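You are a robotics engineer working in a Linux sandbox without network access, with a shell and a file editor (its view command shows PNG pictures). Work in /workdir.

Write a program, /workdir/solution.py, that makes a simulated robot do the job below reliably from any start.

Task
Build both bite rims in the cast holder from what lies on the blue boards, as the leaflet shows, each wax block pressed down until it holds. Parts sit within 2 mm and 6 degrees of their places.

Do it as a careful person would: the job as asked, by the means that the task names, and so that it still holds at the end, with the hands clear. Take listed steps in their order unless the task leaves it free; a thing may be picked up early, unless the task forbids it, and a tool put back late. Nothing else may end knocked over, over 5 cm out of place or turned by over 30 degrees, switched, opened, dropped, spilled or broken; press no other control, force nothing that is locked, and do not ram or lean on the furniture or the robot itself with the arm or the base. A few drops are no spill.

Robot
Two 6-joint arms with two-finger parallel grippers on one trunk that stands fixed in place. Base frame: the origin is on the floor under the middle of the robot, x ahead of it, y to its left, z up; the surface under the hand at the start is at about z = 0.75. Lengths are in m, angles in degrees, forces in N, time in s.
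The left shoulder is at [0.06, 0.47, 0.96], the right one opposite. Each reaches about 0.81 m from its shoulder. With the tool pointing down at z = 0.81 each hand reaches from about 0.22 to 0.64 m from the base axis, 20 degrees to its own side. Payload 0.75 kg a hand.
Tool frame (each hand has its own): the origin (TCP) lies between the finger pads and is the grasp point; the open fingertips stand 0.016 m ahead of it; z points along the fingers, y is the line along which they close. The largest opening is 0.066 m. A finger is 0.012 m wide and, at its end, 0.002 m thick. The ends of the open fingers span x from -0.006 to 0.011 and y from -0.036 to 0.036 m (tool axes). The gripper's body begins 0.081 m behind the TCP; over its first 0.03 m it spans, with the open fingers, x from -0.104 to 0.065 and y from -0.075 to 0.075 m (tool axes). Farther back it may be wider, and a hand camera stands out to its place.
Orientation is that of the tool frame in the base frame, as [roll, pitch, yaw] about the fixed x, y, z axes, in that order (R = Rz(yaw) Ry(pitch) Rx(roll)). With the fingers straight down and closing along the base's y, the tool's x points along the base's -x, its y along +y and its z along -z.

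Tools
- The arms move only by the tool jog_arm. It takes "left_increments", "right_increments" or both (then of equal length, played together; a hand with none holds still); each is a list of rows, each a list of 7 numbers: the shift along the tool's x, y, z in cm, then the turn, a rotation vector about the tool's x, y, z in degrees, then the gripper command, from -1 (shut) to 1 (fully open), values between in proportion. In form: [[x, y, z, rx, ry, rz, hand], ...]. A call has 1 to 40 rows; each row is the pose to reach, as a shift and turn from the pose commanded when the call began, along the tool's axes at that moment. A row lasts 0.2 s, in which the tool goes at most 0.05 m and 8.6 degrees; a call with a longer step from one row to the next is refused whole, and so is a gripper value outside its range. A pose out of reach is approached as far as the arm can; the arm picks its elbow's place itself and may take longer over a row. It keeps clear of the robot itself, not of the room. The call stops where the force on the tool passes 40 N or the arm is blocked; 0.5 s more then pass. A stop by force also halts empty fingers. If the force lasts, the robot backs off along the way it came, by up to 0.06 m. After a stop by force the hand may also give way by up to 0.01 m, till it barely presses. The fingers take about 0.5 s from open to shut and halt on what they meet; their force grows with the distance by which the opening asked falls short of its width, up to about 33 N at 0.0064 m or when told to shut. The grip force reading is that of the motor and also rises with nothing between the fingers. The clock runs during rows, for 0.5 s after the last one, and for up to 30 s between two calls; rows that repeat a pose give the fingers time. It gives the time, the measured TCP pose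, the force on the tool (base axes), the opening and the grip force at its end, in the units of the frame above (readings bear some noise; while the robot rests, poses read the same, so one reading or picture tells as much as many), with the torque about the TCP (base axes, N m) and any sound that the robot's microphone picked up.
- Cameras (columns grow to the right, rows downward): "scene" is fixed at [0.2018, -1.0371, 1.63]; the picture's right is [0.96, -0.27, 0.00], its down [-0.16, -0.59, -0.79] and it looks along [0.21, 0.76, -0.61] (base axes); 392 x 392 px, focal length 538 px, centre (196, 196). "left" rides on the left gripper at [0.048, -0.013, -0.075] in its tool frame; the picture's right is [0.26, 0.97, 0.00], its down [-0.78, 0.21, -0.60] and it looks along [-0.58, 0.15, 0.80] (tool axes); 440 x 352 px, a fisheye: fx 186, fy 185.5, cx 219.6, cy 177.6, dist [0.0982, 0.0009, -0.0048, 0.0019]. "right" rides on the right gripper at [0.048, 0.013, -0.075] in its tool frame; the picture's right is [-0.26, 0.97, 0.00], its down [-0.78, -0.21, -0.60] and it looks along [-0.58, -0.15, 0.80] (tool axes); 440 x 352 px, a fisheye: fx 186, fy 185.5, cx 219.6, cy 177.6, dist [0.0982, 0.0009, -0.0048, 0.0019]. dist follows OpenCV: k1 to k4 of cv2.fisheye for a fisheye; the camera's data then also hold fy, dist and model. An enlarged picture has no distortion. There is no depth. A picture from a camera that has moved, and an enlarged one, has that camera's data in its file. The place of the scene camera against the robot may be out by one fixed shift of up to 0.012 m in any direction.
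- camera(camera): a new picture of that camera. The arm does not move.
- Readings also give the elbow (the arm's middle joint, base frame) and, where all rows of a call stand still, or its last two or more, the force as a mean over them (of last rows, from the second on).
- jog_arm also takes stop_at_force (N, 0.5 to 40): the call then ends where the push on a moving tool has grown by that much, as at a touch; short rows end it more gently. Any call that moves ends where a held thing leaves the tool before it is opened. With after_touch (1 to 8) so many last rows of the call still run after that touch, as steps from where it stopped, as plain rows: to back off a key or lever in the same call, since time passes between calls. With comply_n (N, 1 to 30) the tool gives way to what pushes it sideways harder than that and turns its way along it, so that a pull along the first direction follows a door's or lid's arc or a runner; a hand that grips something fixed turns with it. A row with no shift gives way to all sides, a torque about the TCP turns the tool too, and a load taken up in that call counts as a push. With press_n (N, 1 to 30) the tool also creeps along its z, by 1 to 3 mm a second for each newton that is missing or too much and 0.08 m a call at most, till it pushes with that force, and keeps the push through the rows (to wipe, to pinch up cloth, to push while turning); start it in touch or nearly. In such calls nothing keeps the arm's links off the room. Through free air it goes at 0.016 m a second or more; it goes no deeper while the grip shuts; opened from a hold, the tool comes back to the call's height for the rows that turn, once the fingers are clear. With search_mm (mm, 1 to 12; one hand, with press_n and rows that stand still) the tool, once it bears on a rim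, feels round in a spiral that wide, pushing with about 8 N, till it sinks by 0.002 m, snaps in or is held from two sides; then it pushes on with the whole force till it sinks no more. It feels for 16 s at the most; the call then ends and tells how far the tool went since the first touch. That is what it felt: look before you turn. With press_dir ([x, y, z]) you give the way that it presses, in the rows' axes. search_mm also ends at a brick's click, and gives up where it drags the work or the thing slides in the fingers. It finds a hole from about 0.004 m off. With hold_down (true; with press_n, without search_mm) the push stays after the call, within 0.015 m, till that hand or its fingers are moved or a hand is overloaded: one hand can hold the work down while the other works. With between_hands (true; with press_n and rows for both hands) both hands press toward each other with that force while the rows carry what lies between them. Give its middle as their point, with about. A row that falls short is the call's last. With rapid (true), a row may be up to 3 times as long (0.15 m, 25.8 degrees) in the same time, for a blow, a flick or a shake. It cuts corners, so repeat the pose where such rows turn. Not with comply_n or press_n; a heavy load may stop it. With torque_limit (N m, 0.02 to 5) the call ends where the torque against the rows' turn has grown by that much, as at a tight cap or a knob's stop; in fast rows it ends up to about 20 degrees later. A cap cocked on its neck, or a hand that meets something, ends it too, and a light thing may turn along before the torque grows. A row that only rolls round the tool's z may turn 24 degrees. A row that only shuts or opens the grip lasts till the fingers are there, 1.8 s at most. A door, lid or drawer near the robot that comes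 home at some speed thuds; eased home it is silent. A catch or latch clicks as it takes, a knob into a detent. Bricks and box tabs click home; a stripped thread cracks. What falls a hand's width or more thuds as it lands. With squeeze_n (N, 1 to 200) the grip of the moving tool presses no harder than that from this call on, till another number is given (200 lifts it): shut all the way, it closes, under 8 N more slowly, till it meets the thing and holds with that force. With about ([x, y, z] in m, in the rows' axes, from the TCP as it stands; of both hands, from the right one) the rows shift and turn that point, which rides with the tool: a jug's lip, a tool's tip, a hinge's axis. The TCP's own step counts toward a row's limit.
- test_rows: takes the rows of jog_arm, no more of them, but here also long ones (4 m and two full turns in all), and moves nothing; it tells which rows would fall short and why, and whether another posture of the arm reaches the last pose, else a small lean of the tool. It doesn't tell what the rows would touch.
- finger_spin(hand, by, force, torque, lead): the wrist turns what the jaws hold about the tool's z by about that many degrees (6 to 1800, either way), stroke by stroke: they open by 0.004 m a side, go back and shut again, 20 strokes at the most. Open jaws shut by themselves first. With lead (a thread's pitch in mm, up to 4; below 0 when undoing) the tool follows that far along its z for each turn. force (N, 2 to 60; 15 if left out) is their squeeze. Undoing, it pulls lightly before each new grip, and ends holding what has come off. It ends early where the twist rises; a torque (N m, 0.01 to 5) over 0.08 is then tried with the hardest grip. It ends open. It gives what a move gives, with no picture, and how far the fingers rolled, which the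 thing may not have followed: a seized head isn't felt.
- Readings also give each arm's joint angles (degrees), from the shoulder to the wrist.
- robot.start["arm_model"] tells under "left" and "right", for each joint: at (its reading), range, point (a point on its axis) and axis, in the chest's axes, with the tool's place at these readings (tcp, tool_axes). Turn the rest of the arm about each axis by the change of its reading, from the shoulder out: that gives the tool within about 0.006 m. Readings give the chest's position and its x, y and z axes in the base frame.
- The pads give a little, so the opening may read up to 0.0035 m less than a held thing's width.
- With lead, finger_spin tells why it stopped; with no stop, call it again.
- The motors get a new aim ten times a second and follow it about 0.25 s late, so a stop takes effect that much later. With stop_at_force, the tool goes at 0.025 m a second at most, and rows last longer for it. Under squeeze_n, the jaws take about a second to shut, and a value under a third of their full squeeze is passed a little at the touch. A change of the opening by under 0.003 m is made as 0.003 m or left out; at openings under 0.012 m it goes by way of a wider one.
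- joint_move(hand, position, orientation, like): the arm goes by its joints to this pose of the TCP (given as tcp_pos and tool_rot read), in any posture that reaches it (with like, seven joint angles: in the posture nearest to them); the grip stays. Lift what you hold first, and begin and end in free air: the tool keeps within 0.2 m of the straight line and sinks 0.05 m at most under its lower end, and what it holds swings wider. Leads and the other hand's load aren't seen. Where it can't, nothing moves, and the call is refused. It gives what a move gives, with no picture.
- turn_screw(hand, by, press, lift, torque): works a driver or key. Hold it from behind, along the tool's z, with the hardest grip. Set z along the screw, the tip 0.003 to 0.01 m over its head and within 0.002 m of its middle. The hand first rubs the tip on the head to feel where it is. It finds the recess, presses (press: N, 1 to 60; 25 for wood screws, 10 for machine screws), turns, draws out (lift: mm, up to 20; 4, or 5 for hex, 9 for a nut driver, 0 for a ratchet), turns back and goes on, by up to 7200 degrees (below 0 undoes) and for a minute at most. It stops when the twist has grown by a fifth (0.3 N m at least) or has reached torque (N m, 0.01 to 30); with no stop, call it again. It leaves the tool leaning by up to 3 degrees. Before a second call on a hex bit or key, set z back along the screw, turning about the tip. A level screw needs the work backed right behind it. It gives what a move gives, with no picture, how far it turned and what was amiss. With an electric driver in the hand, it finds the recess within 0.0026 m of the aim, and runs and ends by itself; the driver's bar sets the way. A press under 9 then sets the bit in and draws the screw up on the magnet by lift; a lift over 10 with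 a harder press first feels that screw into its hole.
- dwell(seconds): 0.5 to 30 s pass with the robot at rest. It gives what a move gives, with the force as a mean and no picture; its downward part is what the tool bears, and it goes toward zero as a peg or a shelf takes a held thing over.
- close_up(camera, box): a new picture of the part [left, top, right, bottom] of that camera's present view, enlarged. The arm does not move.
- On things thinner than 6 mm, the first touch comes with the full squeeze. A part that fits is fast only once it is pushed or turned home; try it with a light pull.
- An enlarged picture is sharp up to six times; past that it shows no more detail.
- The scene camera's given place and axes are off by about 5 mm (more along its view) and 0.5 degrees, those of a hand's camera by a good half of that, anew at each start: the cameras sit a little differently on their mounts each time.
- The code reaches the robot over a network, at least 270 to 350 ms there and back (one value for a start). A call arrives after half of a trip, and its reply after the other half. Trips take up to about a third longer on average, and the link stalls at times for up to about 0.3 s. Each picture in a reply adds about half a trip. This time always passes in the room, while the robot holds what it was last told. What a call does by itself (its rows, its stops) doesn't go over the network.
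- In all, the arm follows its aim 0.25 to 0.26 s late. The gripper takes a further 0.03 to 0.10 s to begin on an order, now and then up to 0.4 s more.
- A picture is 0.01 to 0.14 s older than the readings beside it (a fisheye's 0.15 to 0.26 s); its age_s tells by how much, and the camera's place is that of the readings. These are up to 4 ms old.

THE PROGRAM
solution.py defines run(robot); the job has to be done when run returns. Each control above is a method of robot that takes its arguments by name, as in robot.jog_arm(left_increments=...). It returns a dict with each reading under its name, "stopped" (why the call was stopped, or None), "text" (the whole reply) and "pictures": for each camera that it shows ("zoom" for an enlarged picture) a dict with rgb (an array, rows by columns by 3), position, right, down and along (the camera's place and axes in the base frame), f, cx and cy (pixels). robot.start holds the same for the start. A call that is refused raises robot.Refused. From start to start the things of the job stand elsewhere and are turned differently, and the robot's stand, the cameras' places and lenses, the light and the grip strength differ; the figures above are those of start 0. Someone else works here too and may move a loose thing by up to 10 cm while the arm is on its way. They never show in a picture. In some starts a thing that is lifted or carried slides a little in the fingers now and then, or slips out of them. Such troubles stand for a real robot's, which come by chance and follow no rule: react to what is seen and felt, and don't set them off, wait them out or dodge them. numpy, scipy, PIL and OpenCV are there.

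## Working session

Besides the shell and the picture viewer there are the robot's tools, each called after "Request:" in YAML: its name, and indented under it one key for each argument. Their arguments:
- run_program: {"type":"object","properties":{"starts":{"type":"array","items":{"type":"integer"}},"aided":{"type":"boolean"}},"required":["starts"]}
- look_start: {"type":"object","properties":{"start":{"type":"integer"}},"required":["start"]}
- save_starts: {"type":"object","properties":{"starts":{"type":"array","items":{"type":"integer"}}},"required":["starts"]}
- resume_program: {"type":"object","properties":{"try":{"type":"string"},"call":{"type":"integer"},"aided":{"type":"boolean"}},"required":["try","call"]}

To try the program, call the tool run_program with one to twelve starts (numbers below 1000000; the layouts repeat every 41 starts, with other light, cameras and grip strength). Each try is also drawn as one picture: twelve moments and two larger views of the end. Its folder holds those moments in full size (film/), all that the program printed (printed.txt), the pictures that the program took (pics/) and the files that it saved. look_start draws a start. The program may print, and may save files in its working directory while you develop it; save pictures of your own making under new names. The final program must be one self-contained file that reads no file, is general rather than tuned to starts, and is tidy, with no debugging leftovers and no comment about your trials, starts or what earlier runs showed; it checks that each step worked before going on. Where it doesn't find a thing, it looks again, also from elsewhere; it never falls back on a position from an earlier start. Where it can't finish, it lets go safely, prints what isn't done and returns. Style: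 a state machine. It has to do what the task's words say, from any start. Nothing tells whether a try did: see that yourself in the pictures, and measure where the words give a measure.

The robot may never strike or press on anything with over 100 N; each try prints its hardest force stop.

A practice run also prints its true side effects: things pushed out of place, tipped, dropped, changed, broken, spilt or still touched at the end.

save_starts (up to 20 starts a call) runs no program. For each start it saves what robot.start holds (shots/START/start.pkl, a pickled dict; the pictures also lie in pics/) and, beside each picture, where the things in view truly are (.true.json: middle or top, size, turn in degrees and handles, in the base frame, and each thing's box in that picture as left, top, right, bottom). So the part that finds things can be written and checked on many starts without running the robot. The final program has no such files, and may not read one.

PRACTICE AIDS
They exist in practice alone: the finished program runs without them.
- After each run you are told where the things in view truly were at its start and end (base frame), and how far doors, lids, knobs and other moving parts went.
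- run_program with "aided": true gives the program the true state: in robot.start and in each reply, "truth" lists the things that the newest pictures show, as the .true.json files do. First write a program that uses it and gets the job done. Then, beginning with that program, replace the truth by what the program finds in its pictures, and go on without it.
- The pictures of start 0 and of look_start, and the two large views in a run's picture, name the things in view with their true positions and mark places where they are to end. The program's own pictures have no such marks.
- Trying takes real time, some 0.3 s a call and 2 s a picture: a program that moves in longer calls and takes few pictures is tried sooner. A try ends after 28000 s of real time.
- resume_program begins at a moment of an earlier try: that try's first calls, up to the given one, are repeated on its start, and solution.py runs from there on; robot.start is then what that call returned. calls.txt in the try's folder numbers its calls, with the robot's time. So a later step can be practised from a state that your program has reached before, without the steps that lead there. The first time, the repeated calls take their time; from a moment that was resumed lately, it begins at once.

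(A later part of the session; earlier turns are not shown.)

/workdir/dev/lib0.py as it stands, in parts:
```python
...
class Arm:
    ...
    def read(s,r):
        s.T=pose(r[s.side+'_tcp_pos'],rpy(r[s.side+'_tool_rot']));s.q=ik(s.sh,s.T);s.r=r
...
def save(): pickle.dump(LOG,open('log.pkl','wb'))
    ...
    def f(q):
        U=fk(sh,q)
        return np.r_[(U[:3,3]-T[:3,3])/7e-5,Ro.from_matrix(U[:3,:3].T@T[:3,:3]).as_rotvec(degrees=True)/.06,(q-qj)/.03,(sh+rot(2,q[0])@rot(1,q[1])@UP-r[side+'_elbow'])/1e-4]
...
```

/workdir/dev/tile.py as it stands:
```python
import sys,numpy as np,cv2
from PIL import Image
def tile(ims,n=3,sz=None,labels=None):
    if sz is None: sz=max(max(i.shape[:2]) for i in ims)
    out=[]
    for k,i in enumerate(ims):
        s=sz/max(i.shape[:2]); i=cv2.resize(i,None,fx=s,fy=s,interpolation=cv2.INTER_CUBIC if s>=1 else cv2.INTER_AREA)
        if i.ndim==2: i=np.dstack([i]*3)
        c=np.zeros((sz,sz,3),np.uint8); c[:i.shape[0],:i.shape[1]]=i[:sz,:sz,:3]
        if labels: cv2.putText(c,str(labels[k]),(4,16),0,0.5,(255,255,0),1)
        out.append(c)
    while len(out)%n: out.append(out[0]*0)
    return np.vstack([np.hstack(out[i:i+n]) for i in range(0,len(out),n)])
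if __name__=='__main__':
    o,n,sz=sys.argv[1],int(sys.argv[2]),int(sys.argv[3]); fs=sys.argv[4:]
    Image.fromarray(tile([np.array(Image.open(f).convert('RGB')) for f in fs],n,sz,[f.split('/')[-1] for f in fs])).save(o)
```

View /workdir/view/a.png

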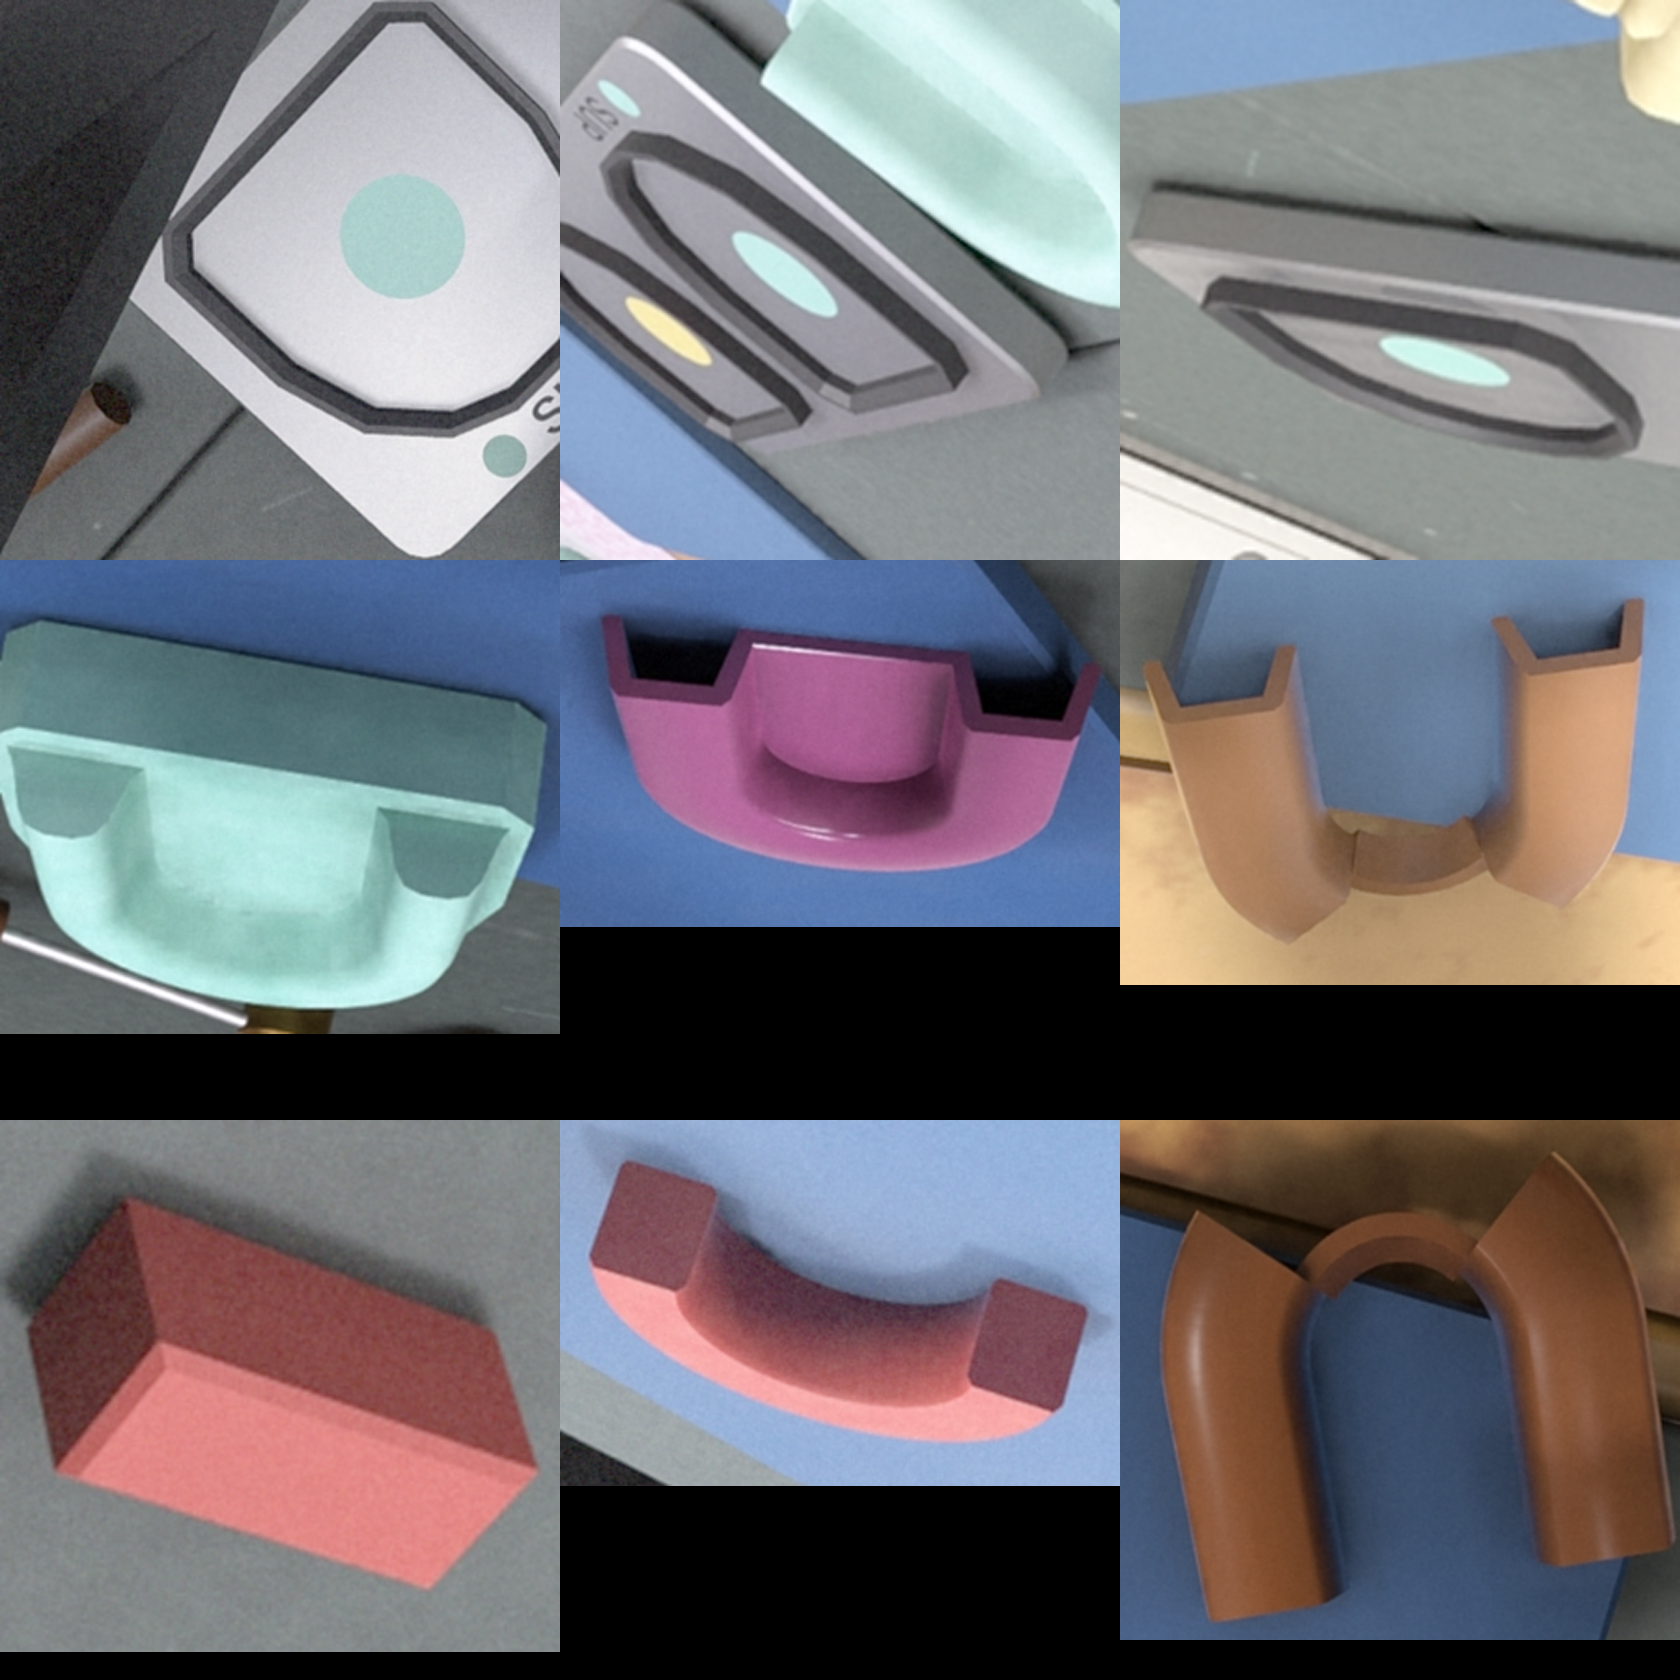

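```bash
cd /workdir; cat > src/a_geometry.py <<'E'
# ------------------------------------------------------------------ geometry

MM = 1e-3
UP = np.array([0.0, 0.0, 1.0])


def rot(axis, degrees):
    """Rotation about x (0), y (1) or z (2)."""
    c, s = math.cos(math.radians(degrees)), math.sin(math.radians(degrees))
    return np.array(([[1, 0, 0], [0, c, -s], [0, s, c]],
                     [[c, 0, s], [0, 1, 0], [-s, 0, c]],
                     [[c, -s, 0], [s, c, 0], [0, 0, 1]])[axis], float)


def pose(position=(0, 0, 0), rotation=None):
    T = np.eye(4)
    T[:3, 3] = position
    if rotation is not None:
        T[:3, :3] = rotation
    return T


def inv(T):
    return pose(-T[:3, :3].T @ T[:3, 3], T[:3, :3].T)


def apply(T, points):
    return np.asarray(points) @ T[:3, :3].T + T[:3, 3]


def twist(T):
    """Shift and rotation vector (radians) of a pose."""
    return np.r_[T[:3, 3], cv2.Rodrigues(np.ascontiguousarray(T[:3, :3]))[0].ravel()]


def untwist(v):
    return pose(v[:3], cv2.Rodrigues(np.array(v[3:6], float))[0])


def shifted(T, shift):
    return pose(T[:3, 3] + shift, T[:3, :3])


def unit(v):
    return v / np.maximum(np.linalg.norm(v, axis=-1, keepdims=True), 1e-12)


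def yaw_of(T):
    return math.degrees(math.atan2(T[1, 0] - T[0, 1], T[0, 0] + T[1, 1]))


def tilt_of(T):
    return math.degrees(math.acos(np.clip(T[2, 2], -1, 1)))


def angle_of(T):
    return math.degrees(math.acos(np.clip((np.trace(T[:3, :3]) - 1) / 2, -1, 1)))


def spread(shift_mm, turn_degrees):
    """Standard deviations of a pose, as a twist."""
    return np.r_[np.ones(3) * shift_mm * MM, np.radians(np.ones(3) * turn_degrees)]


E
cat > dev/shape0.py <<'E'
class Solid:
    """A closed mesh lofted through sections (mm), with its edges and their two face normals."""

    def __init__(self, sections, crease=30, closed=False, lines=None):
        sections = np.asarray(sections, float) * MM
        n, k = sections.shape[:2]
        self.points = sections.reshape(-1, 3)
        quads = [(i * k + j, i * k + (j + 1) % k, (i + 1) % n * k + (j + 1) % k, (i + 1) % n * k + j)
                 for i in range(n if closed else n - 1) for j in range(k)]
        if not closed:
            for j in range((k - 1) // 2):
                cap = (j, k - 1 - j, k - 2 - j, j + 1)
                quads += [cap, tuple((n - 1) * k + c for c in cap[::-1])]
        faces = np.array([t for a, b, c, d in quads for t in ((a, b, c), (a, c, d)) if len(set(t)) == 3])
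        corners = self.points[faces]
        if np.linalg.det(corners).sum() < 0:
            faces, corners = faces[:, ::-1], corners[:, ::-1]
        self.triangles = corners
        normals = unit(np.cross(corners[:, 1] - corners[:, 0], corners[:, 2] - corners[:, 0]))
        owner = {(f[i], f[(i + 1) % 3]): m for m, f in enumerate(faces) for i in range(3)}
        edges = np.array([(a, b, m, owner[b, a]) for (a, b), m in owner.items() if a < b])
        self.edges = edges
        self.normals = normals[edges[:, 2:]]
        bend = np.degrees(np.arccos(np.clip((self.normals[:, 0] * self.normals[:, 1]).sum(1), -1, 1)))
        self.bend = bend
        self.sharp = bend > crease
        if lines is not None:
            ring, place = edges[:, :2] // k, edges[:, :2] % k
            self.sharp = lines(ring, place, bend)
E
echo
```

```text
(no output)
```

```bash
cd /workdir; rm dev/shape0.py; cat > src/0_head.py <<'E'
import itertools
import math
from dataclasses import dataclass, field

import cv2
import numpy as np

E
cat > src/b_mesh.py <<'E'
# ------------------------------------------------------------------ meshes

class Shape:
    """Triangles that can hide things, and points on the edges that a camera can see."""

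    SPACING = 2 * MM

    def __init__(self):
        self.triangles = np.zeros((0, 3, 3))
        self.ends = np.zeros((0, 2, 3))
        self.sides = np.zeros((0, 2, 3))
        self.sharp = np.zeros(0, bool)
        self.paint = np.zeros(0, "U8")

    def loft(self, sections, paint, crease=35, ring=False, smooth=False):
        """Adds the solid through these sections (mm). A smooth one has creases only at its ends."""
        sections = np.asarray(sections, float) * MM
        n, k = sections.shape[:2]
        quads = [(i * k + j, i * k + (j + 1) % k, (i + 1) % n * k + (j + 1) % k, (i + 1) % n * k + j)
                 for i in range(n if ring else n - 1) for j in range(k)]
        for j in range(0 if ring else (k - 1) // 2):
            cap = (j, k - 1 - j, k - 2 - j, j + 1)
            quads += [cap, tuple((n - 1) * k + c for c in cap[::-1])]
        faces = np.array([t for a, b, c, d in quads for t in ((a, b, c), (a, c, d)) if len(set(t)) == 3])
        points = sections.reshape(-1, 3)
        if np.linalg.det(points[faces]).sum() < 0:
            faces = faces[:, ::-1]
        corners = points[faces]
        normals = unit(np.cross(corners[:, 1] - corners[:, 0], corners[:, 2] - corners[:, 0]))
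        self.triangles = np.r_[self.triangles, corners]
        if paint:
            owner = {(f[i], f[(i + 1) % 3]): m for m, f in enumerate(faces) for i in range(3)}
            drawn = sorted({tuple(sorted((q[i - 1], q[i]))) for q in quads for i in range(4) if q[i - 1] != q[i]})
            edges = np.array([(a, b, owner[a, b], owner[b, a]) for a, b in drawn])
            sides = normals[edges[:, 2:]]
            sharp = (sides[:, 0] * sides[:, 1]).sum(1) < math.cos(math.radians(crease))
            if smooth:
                sharp &= edges[:, 0] // k == edges[:, 1] // k
            self.add_edges(points[edges[:, :2]], sides, sharp, paint)
        return self

    def disc(self, x, y, z, radius, paint):
        """Adds a painted dot (mm); its rim counts as an outline seen from above."""
        a = np.linspace(0, 2 * np.pi, 25)
        rim = np.c_[x + radius * np.cos(a), y + radius * np.sin(a), z + 0 * a] * MM
        self.add_edges(np.stack([rim[:-1], rim[1:]], 1), np.tile([UP, -UP], (24, 1, 1)), np.zeros(24, bool), paint)
        return self

    def add_edges(self, ends, sides, sharp, paint):
        self.ends, self.sides = np.r_[self.ends, ends], np.r_[self.sides, sides]
        self.sharp, self.paint = np.r_[self.sharp, sharp], np.r_[self.paint, [paint] * len(sharp)]

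    def done(self):
        run = self.ends[:, 1] - self.ends[:, 0]
        length = np.linalg.norm(run, axis=1)
        count = np.ceil(length / self.SPACING).astype(int)
        self.edge = np.repeat(np.arange(len(count)), count)
        self.share = np.concatenate([(np.arange(c) + 0.5) / c for c in count])
        self.points = self.ends[self.edge, 0] + run[self.edge] * self.share[:, None]
        self.steps = (run / count[:, None])[self.edge]
        self.corners = np.unique(self.triangles.reshape(-1, 3).round(6), axis=0)
        self.low, self.high = self.corners.min(0), self.corners.max(0)
        self.middle = (self.low + self.high) / 2
        return self


E
cat > dev/models_p.py <<'E'
def mirrored(half):
    half = np.array(half, float)
    return np.r_[half, half[::-1] * [-1, 1]]
def level(outline, z):
    return np.c_[outline, np.full(len(outline), z)]
def inset(outline, by):
    run = unit(np.roll(outline, -1, 0) - outline)
    out = np.c_[run[:, 1], -run[:, 0]] * np.sign(cv2.contourArea(outline.astype(np.float32), True))
    before = np.roll(out, 1, 0)
    return outline - by * (out + before) / (1 + (out * before).sum(1, keepdims=True))
def arch(profile, angles, p, rear=(False, False)):
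    a = np.radians(angles)
    line = np.c_[p['a'] * np.cos(a), -p['b'] * np.sin(a)]
    out = unit(np.c_[p['b'] * np.cos(a), -p['a'] * np.sin(a)])
    if rear[0]: line, out = np.r_[[[line[0,0], p['rear']]], line], np.r_[out[:1], out]
    if rear[1]: line, out = np.r_[line, [[line[-1,0], p['rear']]]], np.r_[out, out[-1:]]
    return [[(*(c + o * r), z) for r, z in profile] for c, o in zip(line, out)]
HALF=np.linspace(0,180,19)
def base_outline(p): return mirrored([(p['x1'],p['y1']),(p['x2'],p['y2']),(p['x3'],p['y3']),(p['x4'],p['y4']),(p['x5'],p['y5']),(p['x6'],p['y6'])])
def m_holder(p):
    s=Shape();r=p['r'];a=np.radians(np.linspace(0,90,5))
    o=np.concatenate([np.c_[sx*(88-r+r*np.cos(b)),sy*(p['w']-r+r*np.sin(b))] for sx,sy,b in((1,1,a),(-1,1,a[::-1]),(-1,-1,a),(1,-1,a[::-1]))])
    s.loft([level(o,0),level(o,p['h'])],'metal')
    o=base_outline(p)
    for x,c in((-p['px'],'mint'),(p['px'],'yellow')):
        q=o+[x,0]
        s.loft([level(q,p['h']),level(q,p['top']),level(inset(q,p['wt']),p['top']),level(inset(q,p['wb']),p['h'])],'black',ring=True,crease=200)
        s.disc(x,p['dy'],p['h'],p['dr'],c).disc(x+p['sx'],p['sy'],p['h'],p['sr'],c)
    return s.done()
P_holder=dict(r=7,w=43,h=12,top=16,px=45,wt=1.8,wb=3,dy=0,dr=9,sx=-16,sy=-37.7,sr=4,x1=26.8,y1=33.2,x2=33.2,y2=27,x3=33.2,y3=0,x4=28.7,y4=-16,x5=19,y5=-27.5,x6=7,y6=-32)
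def m_cast(p,c='mint'):
    s=Shape();o=base_outline(p)
    s.loft([level(inset(o,p['cb']),0),level(o,p['cbz']),level(o,p['h']-p['cz']),level(inset(o,p['c']),p['h'])],c,crease=40)
    h=[(p['r0'],p['h']-.3),(p['r1'],p['z1']),(p['r2'],p['z2'])]
    s.loft(arch(h+[(0,p['top'])]+[(-r,z) for r,z in h[::-1]],HALF,p,(True,True)),c,smooth=True)
    if c=='yellow':
        t=[(p['t0'],p['z2']),(p['t1'],p['tz1']),(p['t2'],p['tz2']),(p['t3'],p['tz1']),(p['t4'],p['z2'])]
        s.loft(arch(t,np.linspace(90-p['ta'],90+p['ta'],7),p),None)
    return s.done()
P_mint=dict(a=20,b=21,rear=26,h=14,c=1,cz=1,cb=.5,cbz=.8,r0=6.5,r1=4,z1=20.5,r2=2.5,z2=22.5,top=23,x1=25,y1=28.5,x2=29,y2=24.5,x3=29,y3=0,x4=25,y4=-14,x5=16.5,y5=-24,x6=6,y6=-28.5)
P_yellow=dict(P_mint,t0=3,t1=3.5,tz1=28,t2=0.5,tz2=32,t3=-2.5,t4=-3,ta=45)
def channel(p): return [(p['o0'],0),(p['o1'],p['h']),(-p['i1'],p['h']),(-p['i0'],0),(-p['i0']+p['w'],0),(-p['i1']+p['w']*.8,p['h']-p['w']),(p['o1']-p['w']*.8,p['h']-p['w']),(p['o0']-p['w'],0)]
def m_upper(p):
    s=Shape().loft(arch(channel(p),HALF,p,(True,True)),'magenta',smooth=True)
    o=np.array(arch([(-p['i0']+1,0)],HALF[::3],p,(True,True)))[:,0,:2];o[[0,-1],1]=p['pr']
    return s.loft([level(o,p['p0']),level(o,p['p1'])],'magenta').done()
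P_upper=dict(a=20,b=21,rear=26,o0=8,o1=5.7,i0=8,i1=5.7,h=10,w=1.7,p0=0,p1=1.6,pr=26)
def m_lower(p):
    s=Shape()
    s.loft(arch(channel(p),np.linspace(0,p['end'],5),p,(True,False)),'brown',smooth=True)
    s.loft(arch(channel(p),np.linspace(180-p['end'],180,5),p,(False,True)),'brown',smooth=True)
    s.loft(arch([(-p['b0'],0),(-p['b1'],p['bh']),(-p['b2'],p['bh']),(-p['b3'],0)],np.linspace(p['be'],180-p['be'],9),p),'brown',smooth=True)
    return s.done()
P_lower=dict(a=20,b=21,rear=26,o0=8,o1=5.7,i0=8,i1=5.7,h=10,w=1.7,end=42,be=42,b0=8.5,b1=6.5,b2=8.5,b3=10.5,bh=6)
def m_curved(p):
    w,c,h,d=p['w'],p['c'],p['h'],p['d']
    return Shape().loft(arch([(w-d,0),(w,d),(w,h-c),(w-c,h),(-w+c,h),(-w,h-c),(-w,d),(-w+d,0)],np.linspace(p['e'],180-p['e'],19),p),'red',smooth=True).done()
P_curved=dict(a=20,b=21,w=4.75,c=.7,d=.5,h=12,e=0)
def m_bar(p,c='red'):
    o=mirrored([(p['w'],p['l']),(p['w'],-p['l'])])
    return Shape().loft([level(o,0),level(o,p['h']-p['cz']),level(inset(o,p['c']),p['h'])],c,crease=40).done()
P_bar=dict(w=4.75,l=12,h=12,c=.8,cz=.8)
E
cat > src/e_fit.py <<'E'
# ------------------------------------------------------------------ fitting shapes to edges

@dataclass(eq=False)
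class Body:
    """A shape and its pose in the camera's frame. A fixed one only hides others."""
    shape: Shape
    T: np.ndarray
    fixed: bool = False
    score: float = 0.0
    seen: float = 0.0
    doubt: np.ndarray = None


@dataclass
class Link:
    """Expects `body` at `offset` in the frame of `anchor` (None: the camera), within `sigma`."""
    anchor: Body
    body: Body
    offset: np.ndarray
    sigma: np.ndarray


def hidden(points, triangles, margin=0.5 * MM):
    """Which points (camera frame) lie behind one of the triangles."""
    a, b, c = triangles.astype(np.float32).transpose(1, 0, 2)
    normal = np.cross(b - a, c - a)
    reach = (normal * a).sum(1)
    front = reach < 0
    a, b, c, normal, reach = a[front], b[front], c[front], normal[front], reach[front]
    near = (points - margin * unit(points)).astype(np.float32)
    behind = near @ normal.T < reach
    for p, q in ((a, b), (b, c), (c, a)):
        behind &= near @ np.cross(p, q).T <= 0
    return behind.any(1)


class Outline:
    """The visible edge points of a body, each with the line across the edge along which to search."""

    def __init__(self, body, triangles, pictures):
        shape, T = body.shape, body.T
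        facing = np.einsum("nij,nj->ni", shape.sides, inv(T)[:3, 3] - shape.ends[:, 0]) > 0
        contour = facing[:, 0] != facing[:, 1]
        index = np.flatnonzero((contour | (shape.sharp & facing.all(1)))[shape.edge])
        points = apply(T, shape.points[index])
        across = np.cross(unit(points), shape.steps[index] @ T[:3, :3].T)
        length = np.linalg.norm(across, axis=1)
        across = unit(across) * np.where(facing[shape.edge[index], 0], -1, 1)[:, None]
        source = np.full(len(index), -1)
        for n, picture in sorted(enumerate(pictures), key=lambda item: item[1].f):
            source[picture.shows(points)] = n
        keep = (source >= 0) & (length > 0.2 * MM)
        keep[keep] = ~hidden(points[keep] + 0.15 * MM * across[keep], triangles)
        self.body, self.index, self.source = body, index[keep], source[keep]
        self.points, self.across, self.length = points[keep], across[keep], length[keep]
        self.contour, self.paint = contour[shape.edge[self.index]], shape.paint[shape.edge[self.index]]

    def scan(self, pictures, reach):
        """Rates every place on the search lines as the edge: a step in colour, with the body's paint inside."""
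        self.pixel = np.linalg.norm(self.points, axis=1) / np.array([p.f for p in pictures])[self.source]
        step = np.maximum(0.7 * self.pixel, reach / 24)
        half = min(int(reach / step.min()), 24) + 5
        self.offsets = step[:, None] * np.arange(-half, half + 1)
        lines = self.points[:, None] + self.offsets[..., None] * self.across[:, None]
        colours = np.zeros(lines.shape, np.float32)
        for n, picture in enumerate(pictures):
            if (self.source == n).any():
                colours[self.source == n] = picture.sample(lines[self.source == n])
        own = np.zeros(self.offsets.shape, np.float32)
        for paint in set(self.paint):
            own[self.paint == paint] = likeness(colours[self.paint == paint], paint)
        light = np.log(colours + 20)
        change = np.roll(light, -1, 1) - np.roll(light, 1, 1)
        grey = change.mean(2, keepdims=True)
        slope = np.sqrt(grey[..., 0] ** 2 + 3 * ((change - grey) ** 2).sum(2))
        before, after = np.roll(slope, 1, 1), np.roll(slope, -1, 1)
        peak = (slope >= before) & (slope > after)
        self.offsets += peak * step[:, None] * 0.5 * (after - before) / np.maximum(2 * slope - before - after, 1e-6)
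        inside = np.maximum(np.roll(own, 2, 1), np.roll(own, 3, 1))
        outside = np.minimum(np.roll(own, -2, 1), np.roll(own, -3, 1))
        fits = inside * np.where(self.contour[:, None], 1 - 0.75 * outside, 0.6 * outside)
        self.rating = peak * slope ** 2 / (slope ** 2 + 0.12 ** 2) * (0.02 + fits)
        self.rating[:, :3] = self.rating[:, -3:] = 0

    def misses(self, width):
        """How far each point is from its likeliest edge now, how sure that edge is, and its variance."""
        now = apply(self.body.T, self.body.shape.points[self.index])
        gap = self.offsets - ((now - self.points) * self.across).sum(1, keepdims=True)
        odds = self.rating * np.exp(-0.5 * (gap / np.hypot(width, 0.6 * self.pixel[:, None])) ** 2)
        total = odds.sum(1) + 1e-9
        miss = (odds * gap).sum(1) / total
        variance = (odds * (gap - miss[:, None]) ** 2).sum(1) / total
        return miss, total / (total + 0.15), variance + (0.15 * MM) ** 2 + (0.4 * self.pixel) ** 2 + (width / 4) ** 2

    def equations(self, width):
        miss, sure, variance = self.misses(width)
        across = self.across @ self.body.T[:3, :3]
        slopes = np.c_[across, np.cross(self.body.shape.points[self.index], across)]
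        return slopes, miss, sure / variance * self.length / (6 * MM)


def adjoint(T):
    R, (x, y, z) = T[:3, :3], T[:3, 3]
    return np.block([[R, np.array([[0, -z, y], [z, 0, -x], [-y, x, 0]]) @ R], [np.zeros((3, 3)), R]])


def fit(pictures, bodies, links, widths=(2, 1, 0.5, 0.3)):
    """Moves the free bodies until their edges lie on those in the pictures, searching ever nearer (mm)."""
    free = [body for body in bodies if not body.fixed]
    slot = {body: slice(6 * n, 6 * n + 6) for n, body in enumerate(free)}
    for width in np.array(widths) * MM:
        triangles = np.concatenate([apply(body.T, body.shape.triangles) for body in bodies])
        outlines = [Outline(body, triangles, pictures) for body in free]
        outlines = [outline for outline in outlines if len(outline.index) > 3]
        for outline in outlines:
            outline.scan(pictures, 2.5 * width)
        for _ in range(4):
            H, g = np.diag(np.tile(spread(100, 90) ** -2, len(free))), np.zeros(6 * len(free))
            for outline in outlines:
                slopes, miss, weight = outline.equations(width)
                H[slot[outline.body], slot[outline.body]] += slopes.T * weight @ slopes
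                g[slot[outline.body]] += slopes.T @ (weight * miss)
            for link in links:
                between = link.body.T if link.anchor is None else inv(link.anchor.T) @ link.body.T
                slopes = np.zeros((6, len(g)))
                if link.body in slot:
                    slopes[:, slot[link.body]] = np.eye(6)
                if link.anchor in slot:
                    slopes[:, slot[link.anchor]] = -adjoint(inv(between))
                H += slopes.T / link.sigma ** 2 @ slopes
                g -= slopes.T @ (twist(inv(link.offset) @ between) / link.sigma ** 2)
            change = np.linalg.solve(H, g)
            for body in free:
                body.T = body.T @ untwist(change[slot[body]])
    doubt = np.linalg.inv(H)
    for body in free:
        body.score, body.seen, body.doubt = 0.0, 0.0, doubt[slot[body], slot[body]]
    for outline in outlines:
        weight = outline.length * np.where(outline.contour, 1, 0.3)
        outline.body.seen = weight.sum()
        outline.body.score = float(weight @ outline.misses(0.3 * MM)[1] / weight.sum())
    return outlines


E
cat > src/d_picture.py <<'E'
# ------------------------------------------------------------------ pictures

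class Picture:
    """A camera picture, plain or fisheye, with its colours balanced by `gain`."""

    def __init__(self, shot, gain=1.0):
        self.rgb = cv2.GaussianBlur(shot["rgb"].astype(np.float32) * np.float32(gain), (0, 0), 0.7)
        self.f, self.centre = shot["f"], np.array([shot["cx"], shot["cy"]]) - 0.5
        self.focal = np.array([shot["f"], shot.get("fy", shot["f"])])
        self.dist = shot.get("dist") if shot.get("model") == "fisheye" else None
        u, _, vt = np.linalg.svd(np.c_[shot["right"], shot["down"], shot["along"]])
        self.T = pose(shot["position"], u @ vt)

    def project(self, points):
        """Pixels of points given in the camera's frame."""
        side, depth = points[..., :2], points[..., 2:]
        if self.dist is None:
            return self.centre + self.focal * side / np.maximum(depth, 1e-4)
        angle = np.arctan2(np.linalg.norm(side, axis=-1, keepdims=True), depth)
        return self.centre + self.focal * unit(side) * angle * np.polyval([*self.dist[::-1], 1], angle ** 2)

    def shows(self, points, border=3):
        pixels = self.project(points)
        inside = ((pixels > border) & (pixels < np.array(self.rgb.shape[1::-1]) - 1 - border)).all(-1)
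        return inside & (unit(points)[..., 2] > 0.47)

    def sample(self, grid):
        """Colours at a grid of points."""
        return cv2.remap(self.rgb, self.project(grid).astype(np.float32), None, cv2.INTER_LINEAR,
                         borderMode=cv2.BORDER_REPLICATE)


E
cat > dev/colour0.py <<'E'
def ramp(x,a,b): return np.clip((x-a)/(b-a),0,1)
def likeness(c,paint):
    hsv=cv2.cvtColor(np.ascontiguousarray(c,np.float32).reshape(-1,1,3)/255,cv2.COLOR_RGB2HSV).reshape(c.shape);h,s,v=np.moveaxis(hsv,-1,0)
    if paint=='black': return ramp(v,.42,.25)*ramp(s,.5,.3)
    if paint=='metal': return ramp(s,.2,.1)*ramp(v,.2,.4)
    h0,dh,s0={'red':(355,20,.35),'pink':(345,20,.15),'magenta':(322,18,.2),'brown':(20,9,.35),'yellow':(48,15,.2),'mint':(162,20,.17)}[paint]
    return ramp(abs((h-h0+180)%360-180),dh+8,dh)*ramp(s,s0*.6,s0)
E
cat > dev/vis.py <<'E'
import sys,pickle,time; sys.path.insert(0,'/workdir/dev')
from PIL import Image
from tile import tile
for f in ('src/0_head','src/a_geometry','src/b_mesh','dev/models_p','src/d_picture','dev/colour0','src/e_fit'): exec(compile(open(f'/workdir/{f}.py').read(),f,'exec'))
np.set_printoptions(precision=2,suppress=True,linewidth=200)
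def draw(pic,bodies,S=1,crop=None,text=None):
    im=cv2.resize(np.clip(255*(pic.rgb/255)**.8,0,255).astype('u1'),None,fx=S,fy=S,interpolation=cv2.INTER_CUBIC)
    tri=np.concatenate([apply(b.T,b.shape.triangles) for b in bodies]);U=[]
    for b in bodies:
        o=Outline(b,tri,[pic])
        if len(o.index)<4: continue
        o.scan([pic],1*MM);sure=o.misses(.3*MM)[1];uv=(pic.project(o.points)+.5)*S-.5
        if not b.fixed: U.append(uv)
        for p,s in zip(uv,sure): cv2.circle(im,tuple((p*16).astype(int)),int(10*S**.7),(0,255,0) if s>.5 else (255,255,0) if b.fixed else (255,0,255),-1,cv2.LINE_AA,4)
    if crop and U:
        U=np.concatenate(U);c=(U.min(0)+U.max(0))/2;h=max(np.ptp(U,axis=0).max()*.6,30);im=cv2.getRectSubPix(im,(int(2*h),int(2*h)),tuple(map(float,c)))
    return im
def show(ims,n=4,sz=440,labels=None,out='/workdir/view/a.png'): Image.fromarray(tile(ims,n,sz,labels)).save(out)
def load(run): return pickle.load(open(f'/workdir/runs/{run}/log.pkl','rb'))
def true_pose(t,shape): 
    T=pose(t['centre'],rot(2,t['yaw']));return T@pose(-shape.middle)
E
cat > dev/fitmodel.py <<'E'
from vis import *
import json
def centre_on(pic,body,paint):
    m=likeness(pic.rgb,paint)>.5;n,lab,st,cen=cv2.connectedComponentsWithStats(cv2.morphologyEx(m.astype('u1'),cv2.MORPH_OPEN,np.ones((3,3))))
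    ref=np.zeros(m.shape,'u1')
    for t in pic.project(apply(body.T,body.shape.triangles)): cv2.fillConvexPoly(ref,t.astype('i4'),1)
    r=cv2.filter2D(m.astype('f4')*2-1,-1,np.ones((3,3))/9);ys,xs=np.nonzero(ref);k=ref[ys.min():ys.max()+1,xs.min():xs.max()+1].astype('f4')
    c=cv2.matchTemplate(np.pad(r,60,constant_values=-.3),k,cv2.TM_CCORR);y,x=np.unravel_index(c.argmax(),c.shape);d=np.array([x-60-xs.min(),y-60-ys.min()])/pic.f
    body.T=untwist([0,0,0,-d[1],d[0],0])@body.T
def bundle(views,make,P,frozen,iters=6,prior=1.0):
    P=dict(P);P0=dict(P);keys=[k for k in P if k not in frozen]
    for it in range(iters):
        sh=make(P);D=[]
        for k in keys:
            s2=make({**P,k:P[k]+1e-3});D.append((s2.ends-sh.ends)/1e-3)
        D=np.array(D);H=np.eye(len(keys))/prior**2;g=np.array([P0[k]-P[k] for k in keys])/prior**2;res=[]
        w=[1,.8,.5,.4,.3,.3,.3,.3,.3,.3][it]
        for pics,b,T0 in views:
            b.shape=sh;os_=fit(pics,[b],[Link(None,b,T0,spread(12,6))],(max(w,.6),w));o=os_[0]
            J,miss,wt=o.equations(w*MM);e=sh.edge[o.index];s=sh.share[o.index][None,:,None]
            Jp=((D[:,e,0]*(1-s)+D[:,e,1]*s)*J[None,:,:3]).sum(2).T
            A=J.T*wt@J+np.diag(spread(12,6)**-2);B=J.T*wt@Jp
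            H+=Jp.T*wt@Jp-B.T@np.linalg.solve(A,B);g+=Jp.T@(wt*miss)-B.T@np.linalg.solve(A,J.T@(wt*miss));res.append(np.sqrt(wt@miss**2/wt.sum())/MM)
        d=np.linalg.solve(H,g)
        for k,x in zip(keys,d): P[k]+=x
    sd=np.sqrt(np.diag(np.linalg.inv(H)))
    print('rms',np.mean(res).round(3),'score',np.array([b.score for _,b,_ in views]));print(', '.join(f'{k}={P[k]:.2f}({s:.2f})' for k,s in zip(keys,sd)))
    return P
def gather(run,tag,name,make,P,paint,skip=(),yaw=0):
    V=[];sh=make(P)
    L=[l for l in load(run) if l['kind']=='pic' and l['tag']==tag and l['box'] is not None]
    for i,l in enumerate(L):
        if i in skip: continue
        pic=Picture(l['pic']);ts=[t for t in l['truth'] if name in t['name']]
        t=min(ts,key=lambda t:np.linalg.norm(pic.project(apply(inv(pic.T),t['centre']))-220));t=dict(t,yaw=t['yaw']+yaw)
        b=Body(sh,inv(pic.T)@true_pose(t,sh));T0=b.T.copy()
        if paint: centre_on(pic,b,paint)
        fit([pic],[b],[Link(None,b,b.T,spread(6,4))],(4,3,2,1.5,1));V.append(([pic],b,T0))
    return V
if __name__=='__main__':
    ims=[];out={}
    for key,run,tag,name,make,P,paint,frozen in [
      ('mint','008_start12','mint','mint upper',m_cast,P_mint,'mint',('a','rear')),
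      ('upper','008_start12','upper base','upper base',m_upper,P_upper,'magenta',('a','rear','o0')),
      ('yellow','008_start14','yellow lower','yellow lower',lambda p:m_cast(p,'yellow'),P_yellow,'yellow',('a','rear','t0','t1','t2','t3','t4','tz1','tz2','ta')),
      ('lower','008_start14','lower base','lower base',m_lower,P_lower,'brown',('a','rear','o0')),
      ('curved','008_start15','curved','curved',m_curved,P_curved,'red',('a','e')),
      ('red','008_start15','red','straight red',m_bar,P_bar,'red',('l',))]:
        print('==',key);V=gather(run,tag,name,make,P,paint);out[key]=bundle(V,make,P,frozen)
        ims+=[draw(p[0],[b],2,True) for p,b,_ in V[::2][:4]]
    show(ims,6,310);json.dump(out,open('/workdir/dev/params.json','w'))
E
cd dev; time python3 fitmodel.py
```

```text
== mint
rms 0.158 score [0.29 0.24 0.23 0.23 0.28 0.25 0.21 0.22 0.28]
b=21.09(0.25), h=14.06(0.49), c=1.02(0.13), cz=1.78(0.89), cb=0.50(1.00), cbz=-0.07(0.52), r0=7.05(0.09), r1=4.60(0.39), z1=20.75(0.86), r2=3.46(0.24), z2=22.72(0.52), top=23.34(0.54), x1=25.61(0.21), y1=29.03(0.15), x2=29.63(0.18), y2=24.79(0.20), x3=29.50(0.22), y3=0.42(0.66), x4=24.79(0.29), y4=-14.70(0.45), x5=16.50(0.39), y5=-24.36(0.39), x6=6.23(0.48), y6=-28.74(0.27)
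== upper
rms 0.149 score [0.16 0.12 0.19 0.26 0.29 0.43 0.36 0.2  0.21 0.25 0.15]
b=21.61(0.46), o1=4.90(0.24), i0=8.31(0.16), i1=5.49(0.13), h=8.91(0.24), w=0.01(0.04), p0=0.64(0.31), p1=0.74(0.29), pr=25.77(0.21)
== yellow
rms 0.157 score [0.41 0.31 0.31 0.26 0.28 0.27 0.23 0.27 0.41 0.35]
b=21.49(0.22), h=13.12(0.49), c=0.38(0.14), cz=0.92(0.96), cb=0.50(1.00), cbz=1.14(0.52), r0=6.84(0.08), r1=4.79(0.27), z1=20.64(0.74), r2=2.58(0.30), z2=23.11(0.51), top=22.77(0.59), x1=25.06(0.24), y1=28.54(0.15), x2=28.75(0.17), y2=24.70(0.19), x3=28.52(0.19), y3=0.54(0.51), x4=24.42(0.23), y4=-14.39(0.36), x5=16.30(0.33), y5=-23.88(0.34), x6=5.82(0.41), y6=-28.56(0.28)
== lower
rms 0.223 score [0.22 0.21 0.29 0.39 0.18 0.3  0.31]
b=21.73(0.31), o1=5.97(0.16), i0=6.99(0.20), i1=6.52(0.14), h=10.37(0.20), w=0.04(0.05), end=42.63(0.37), be=42.18(0.67), b0=9.36(0.46), b1=6.52(0.25), b2=7.62(0.41), b3=10.09(0.23), bh=6.98(0.29)
== curved
rms 0.13 score [0.17 0.29 0.25 0.16 0.21 0.28 0.15 0.21 0.19 0.21 0.17]
b=20.55(0.38), w=4.57(0.11), c=0.66(0.32), d=0.95(0.46), h=11.18(0.38)
== red
rms 0.063 score [0.68 0.35 0.3  0.3 ]
w=4.66(0.15), h=11.29(0.50), c=0.21(0.21), cz=0.81(0.98)
real	0m6.666s
user	0m6.517s
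sys	0m0.187s
```

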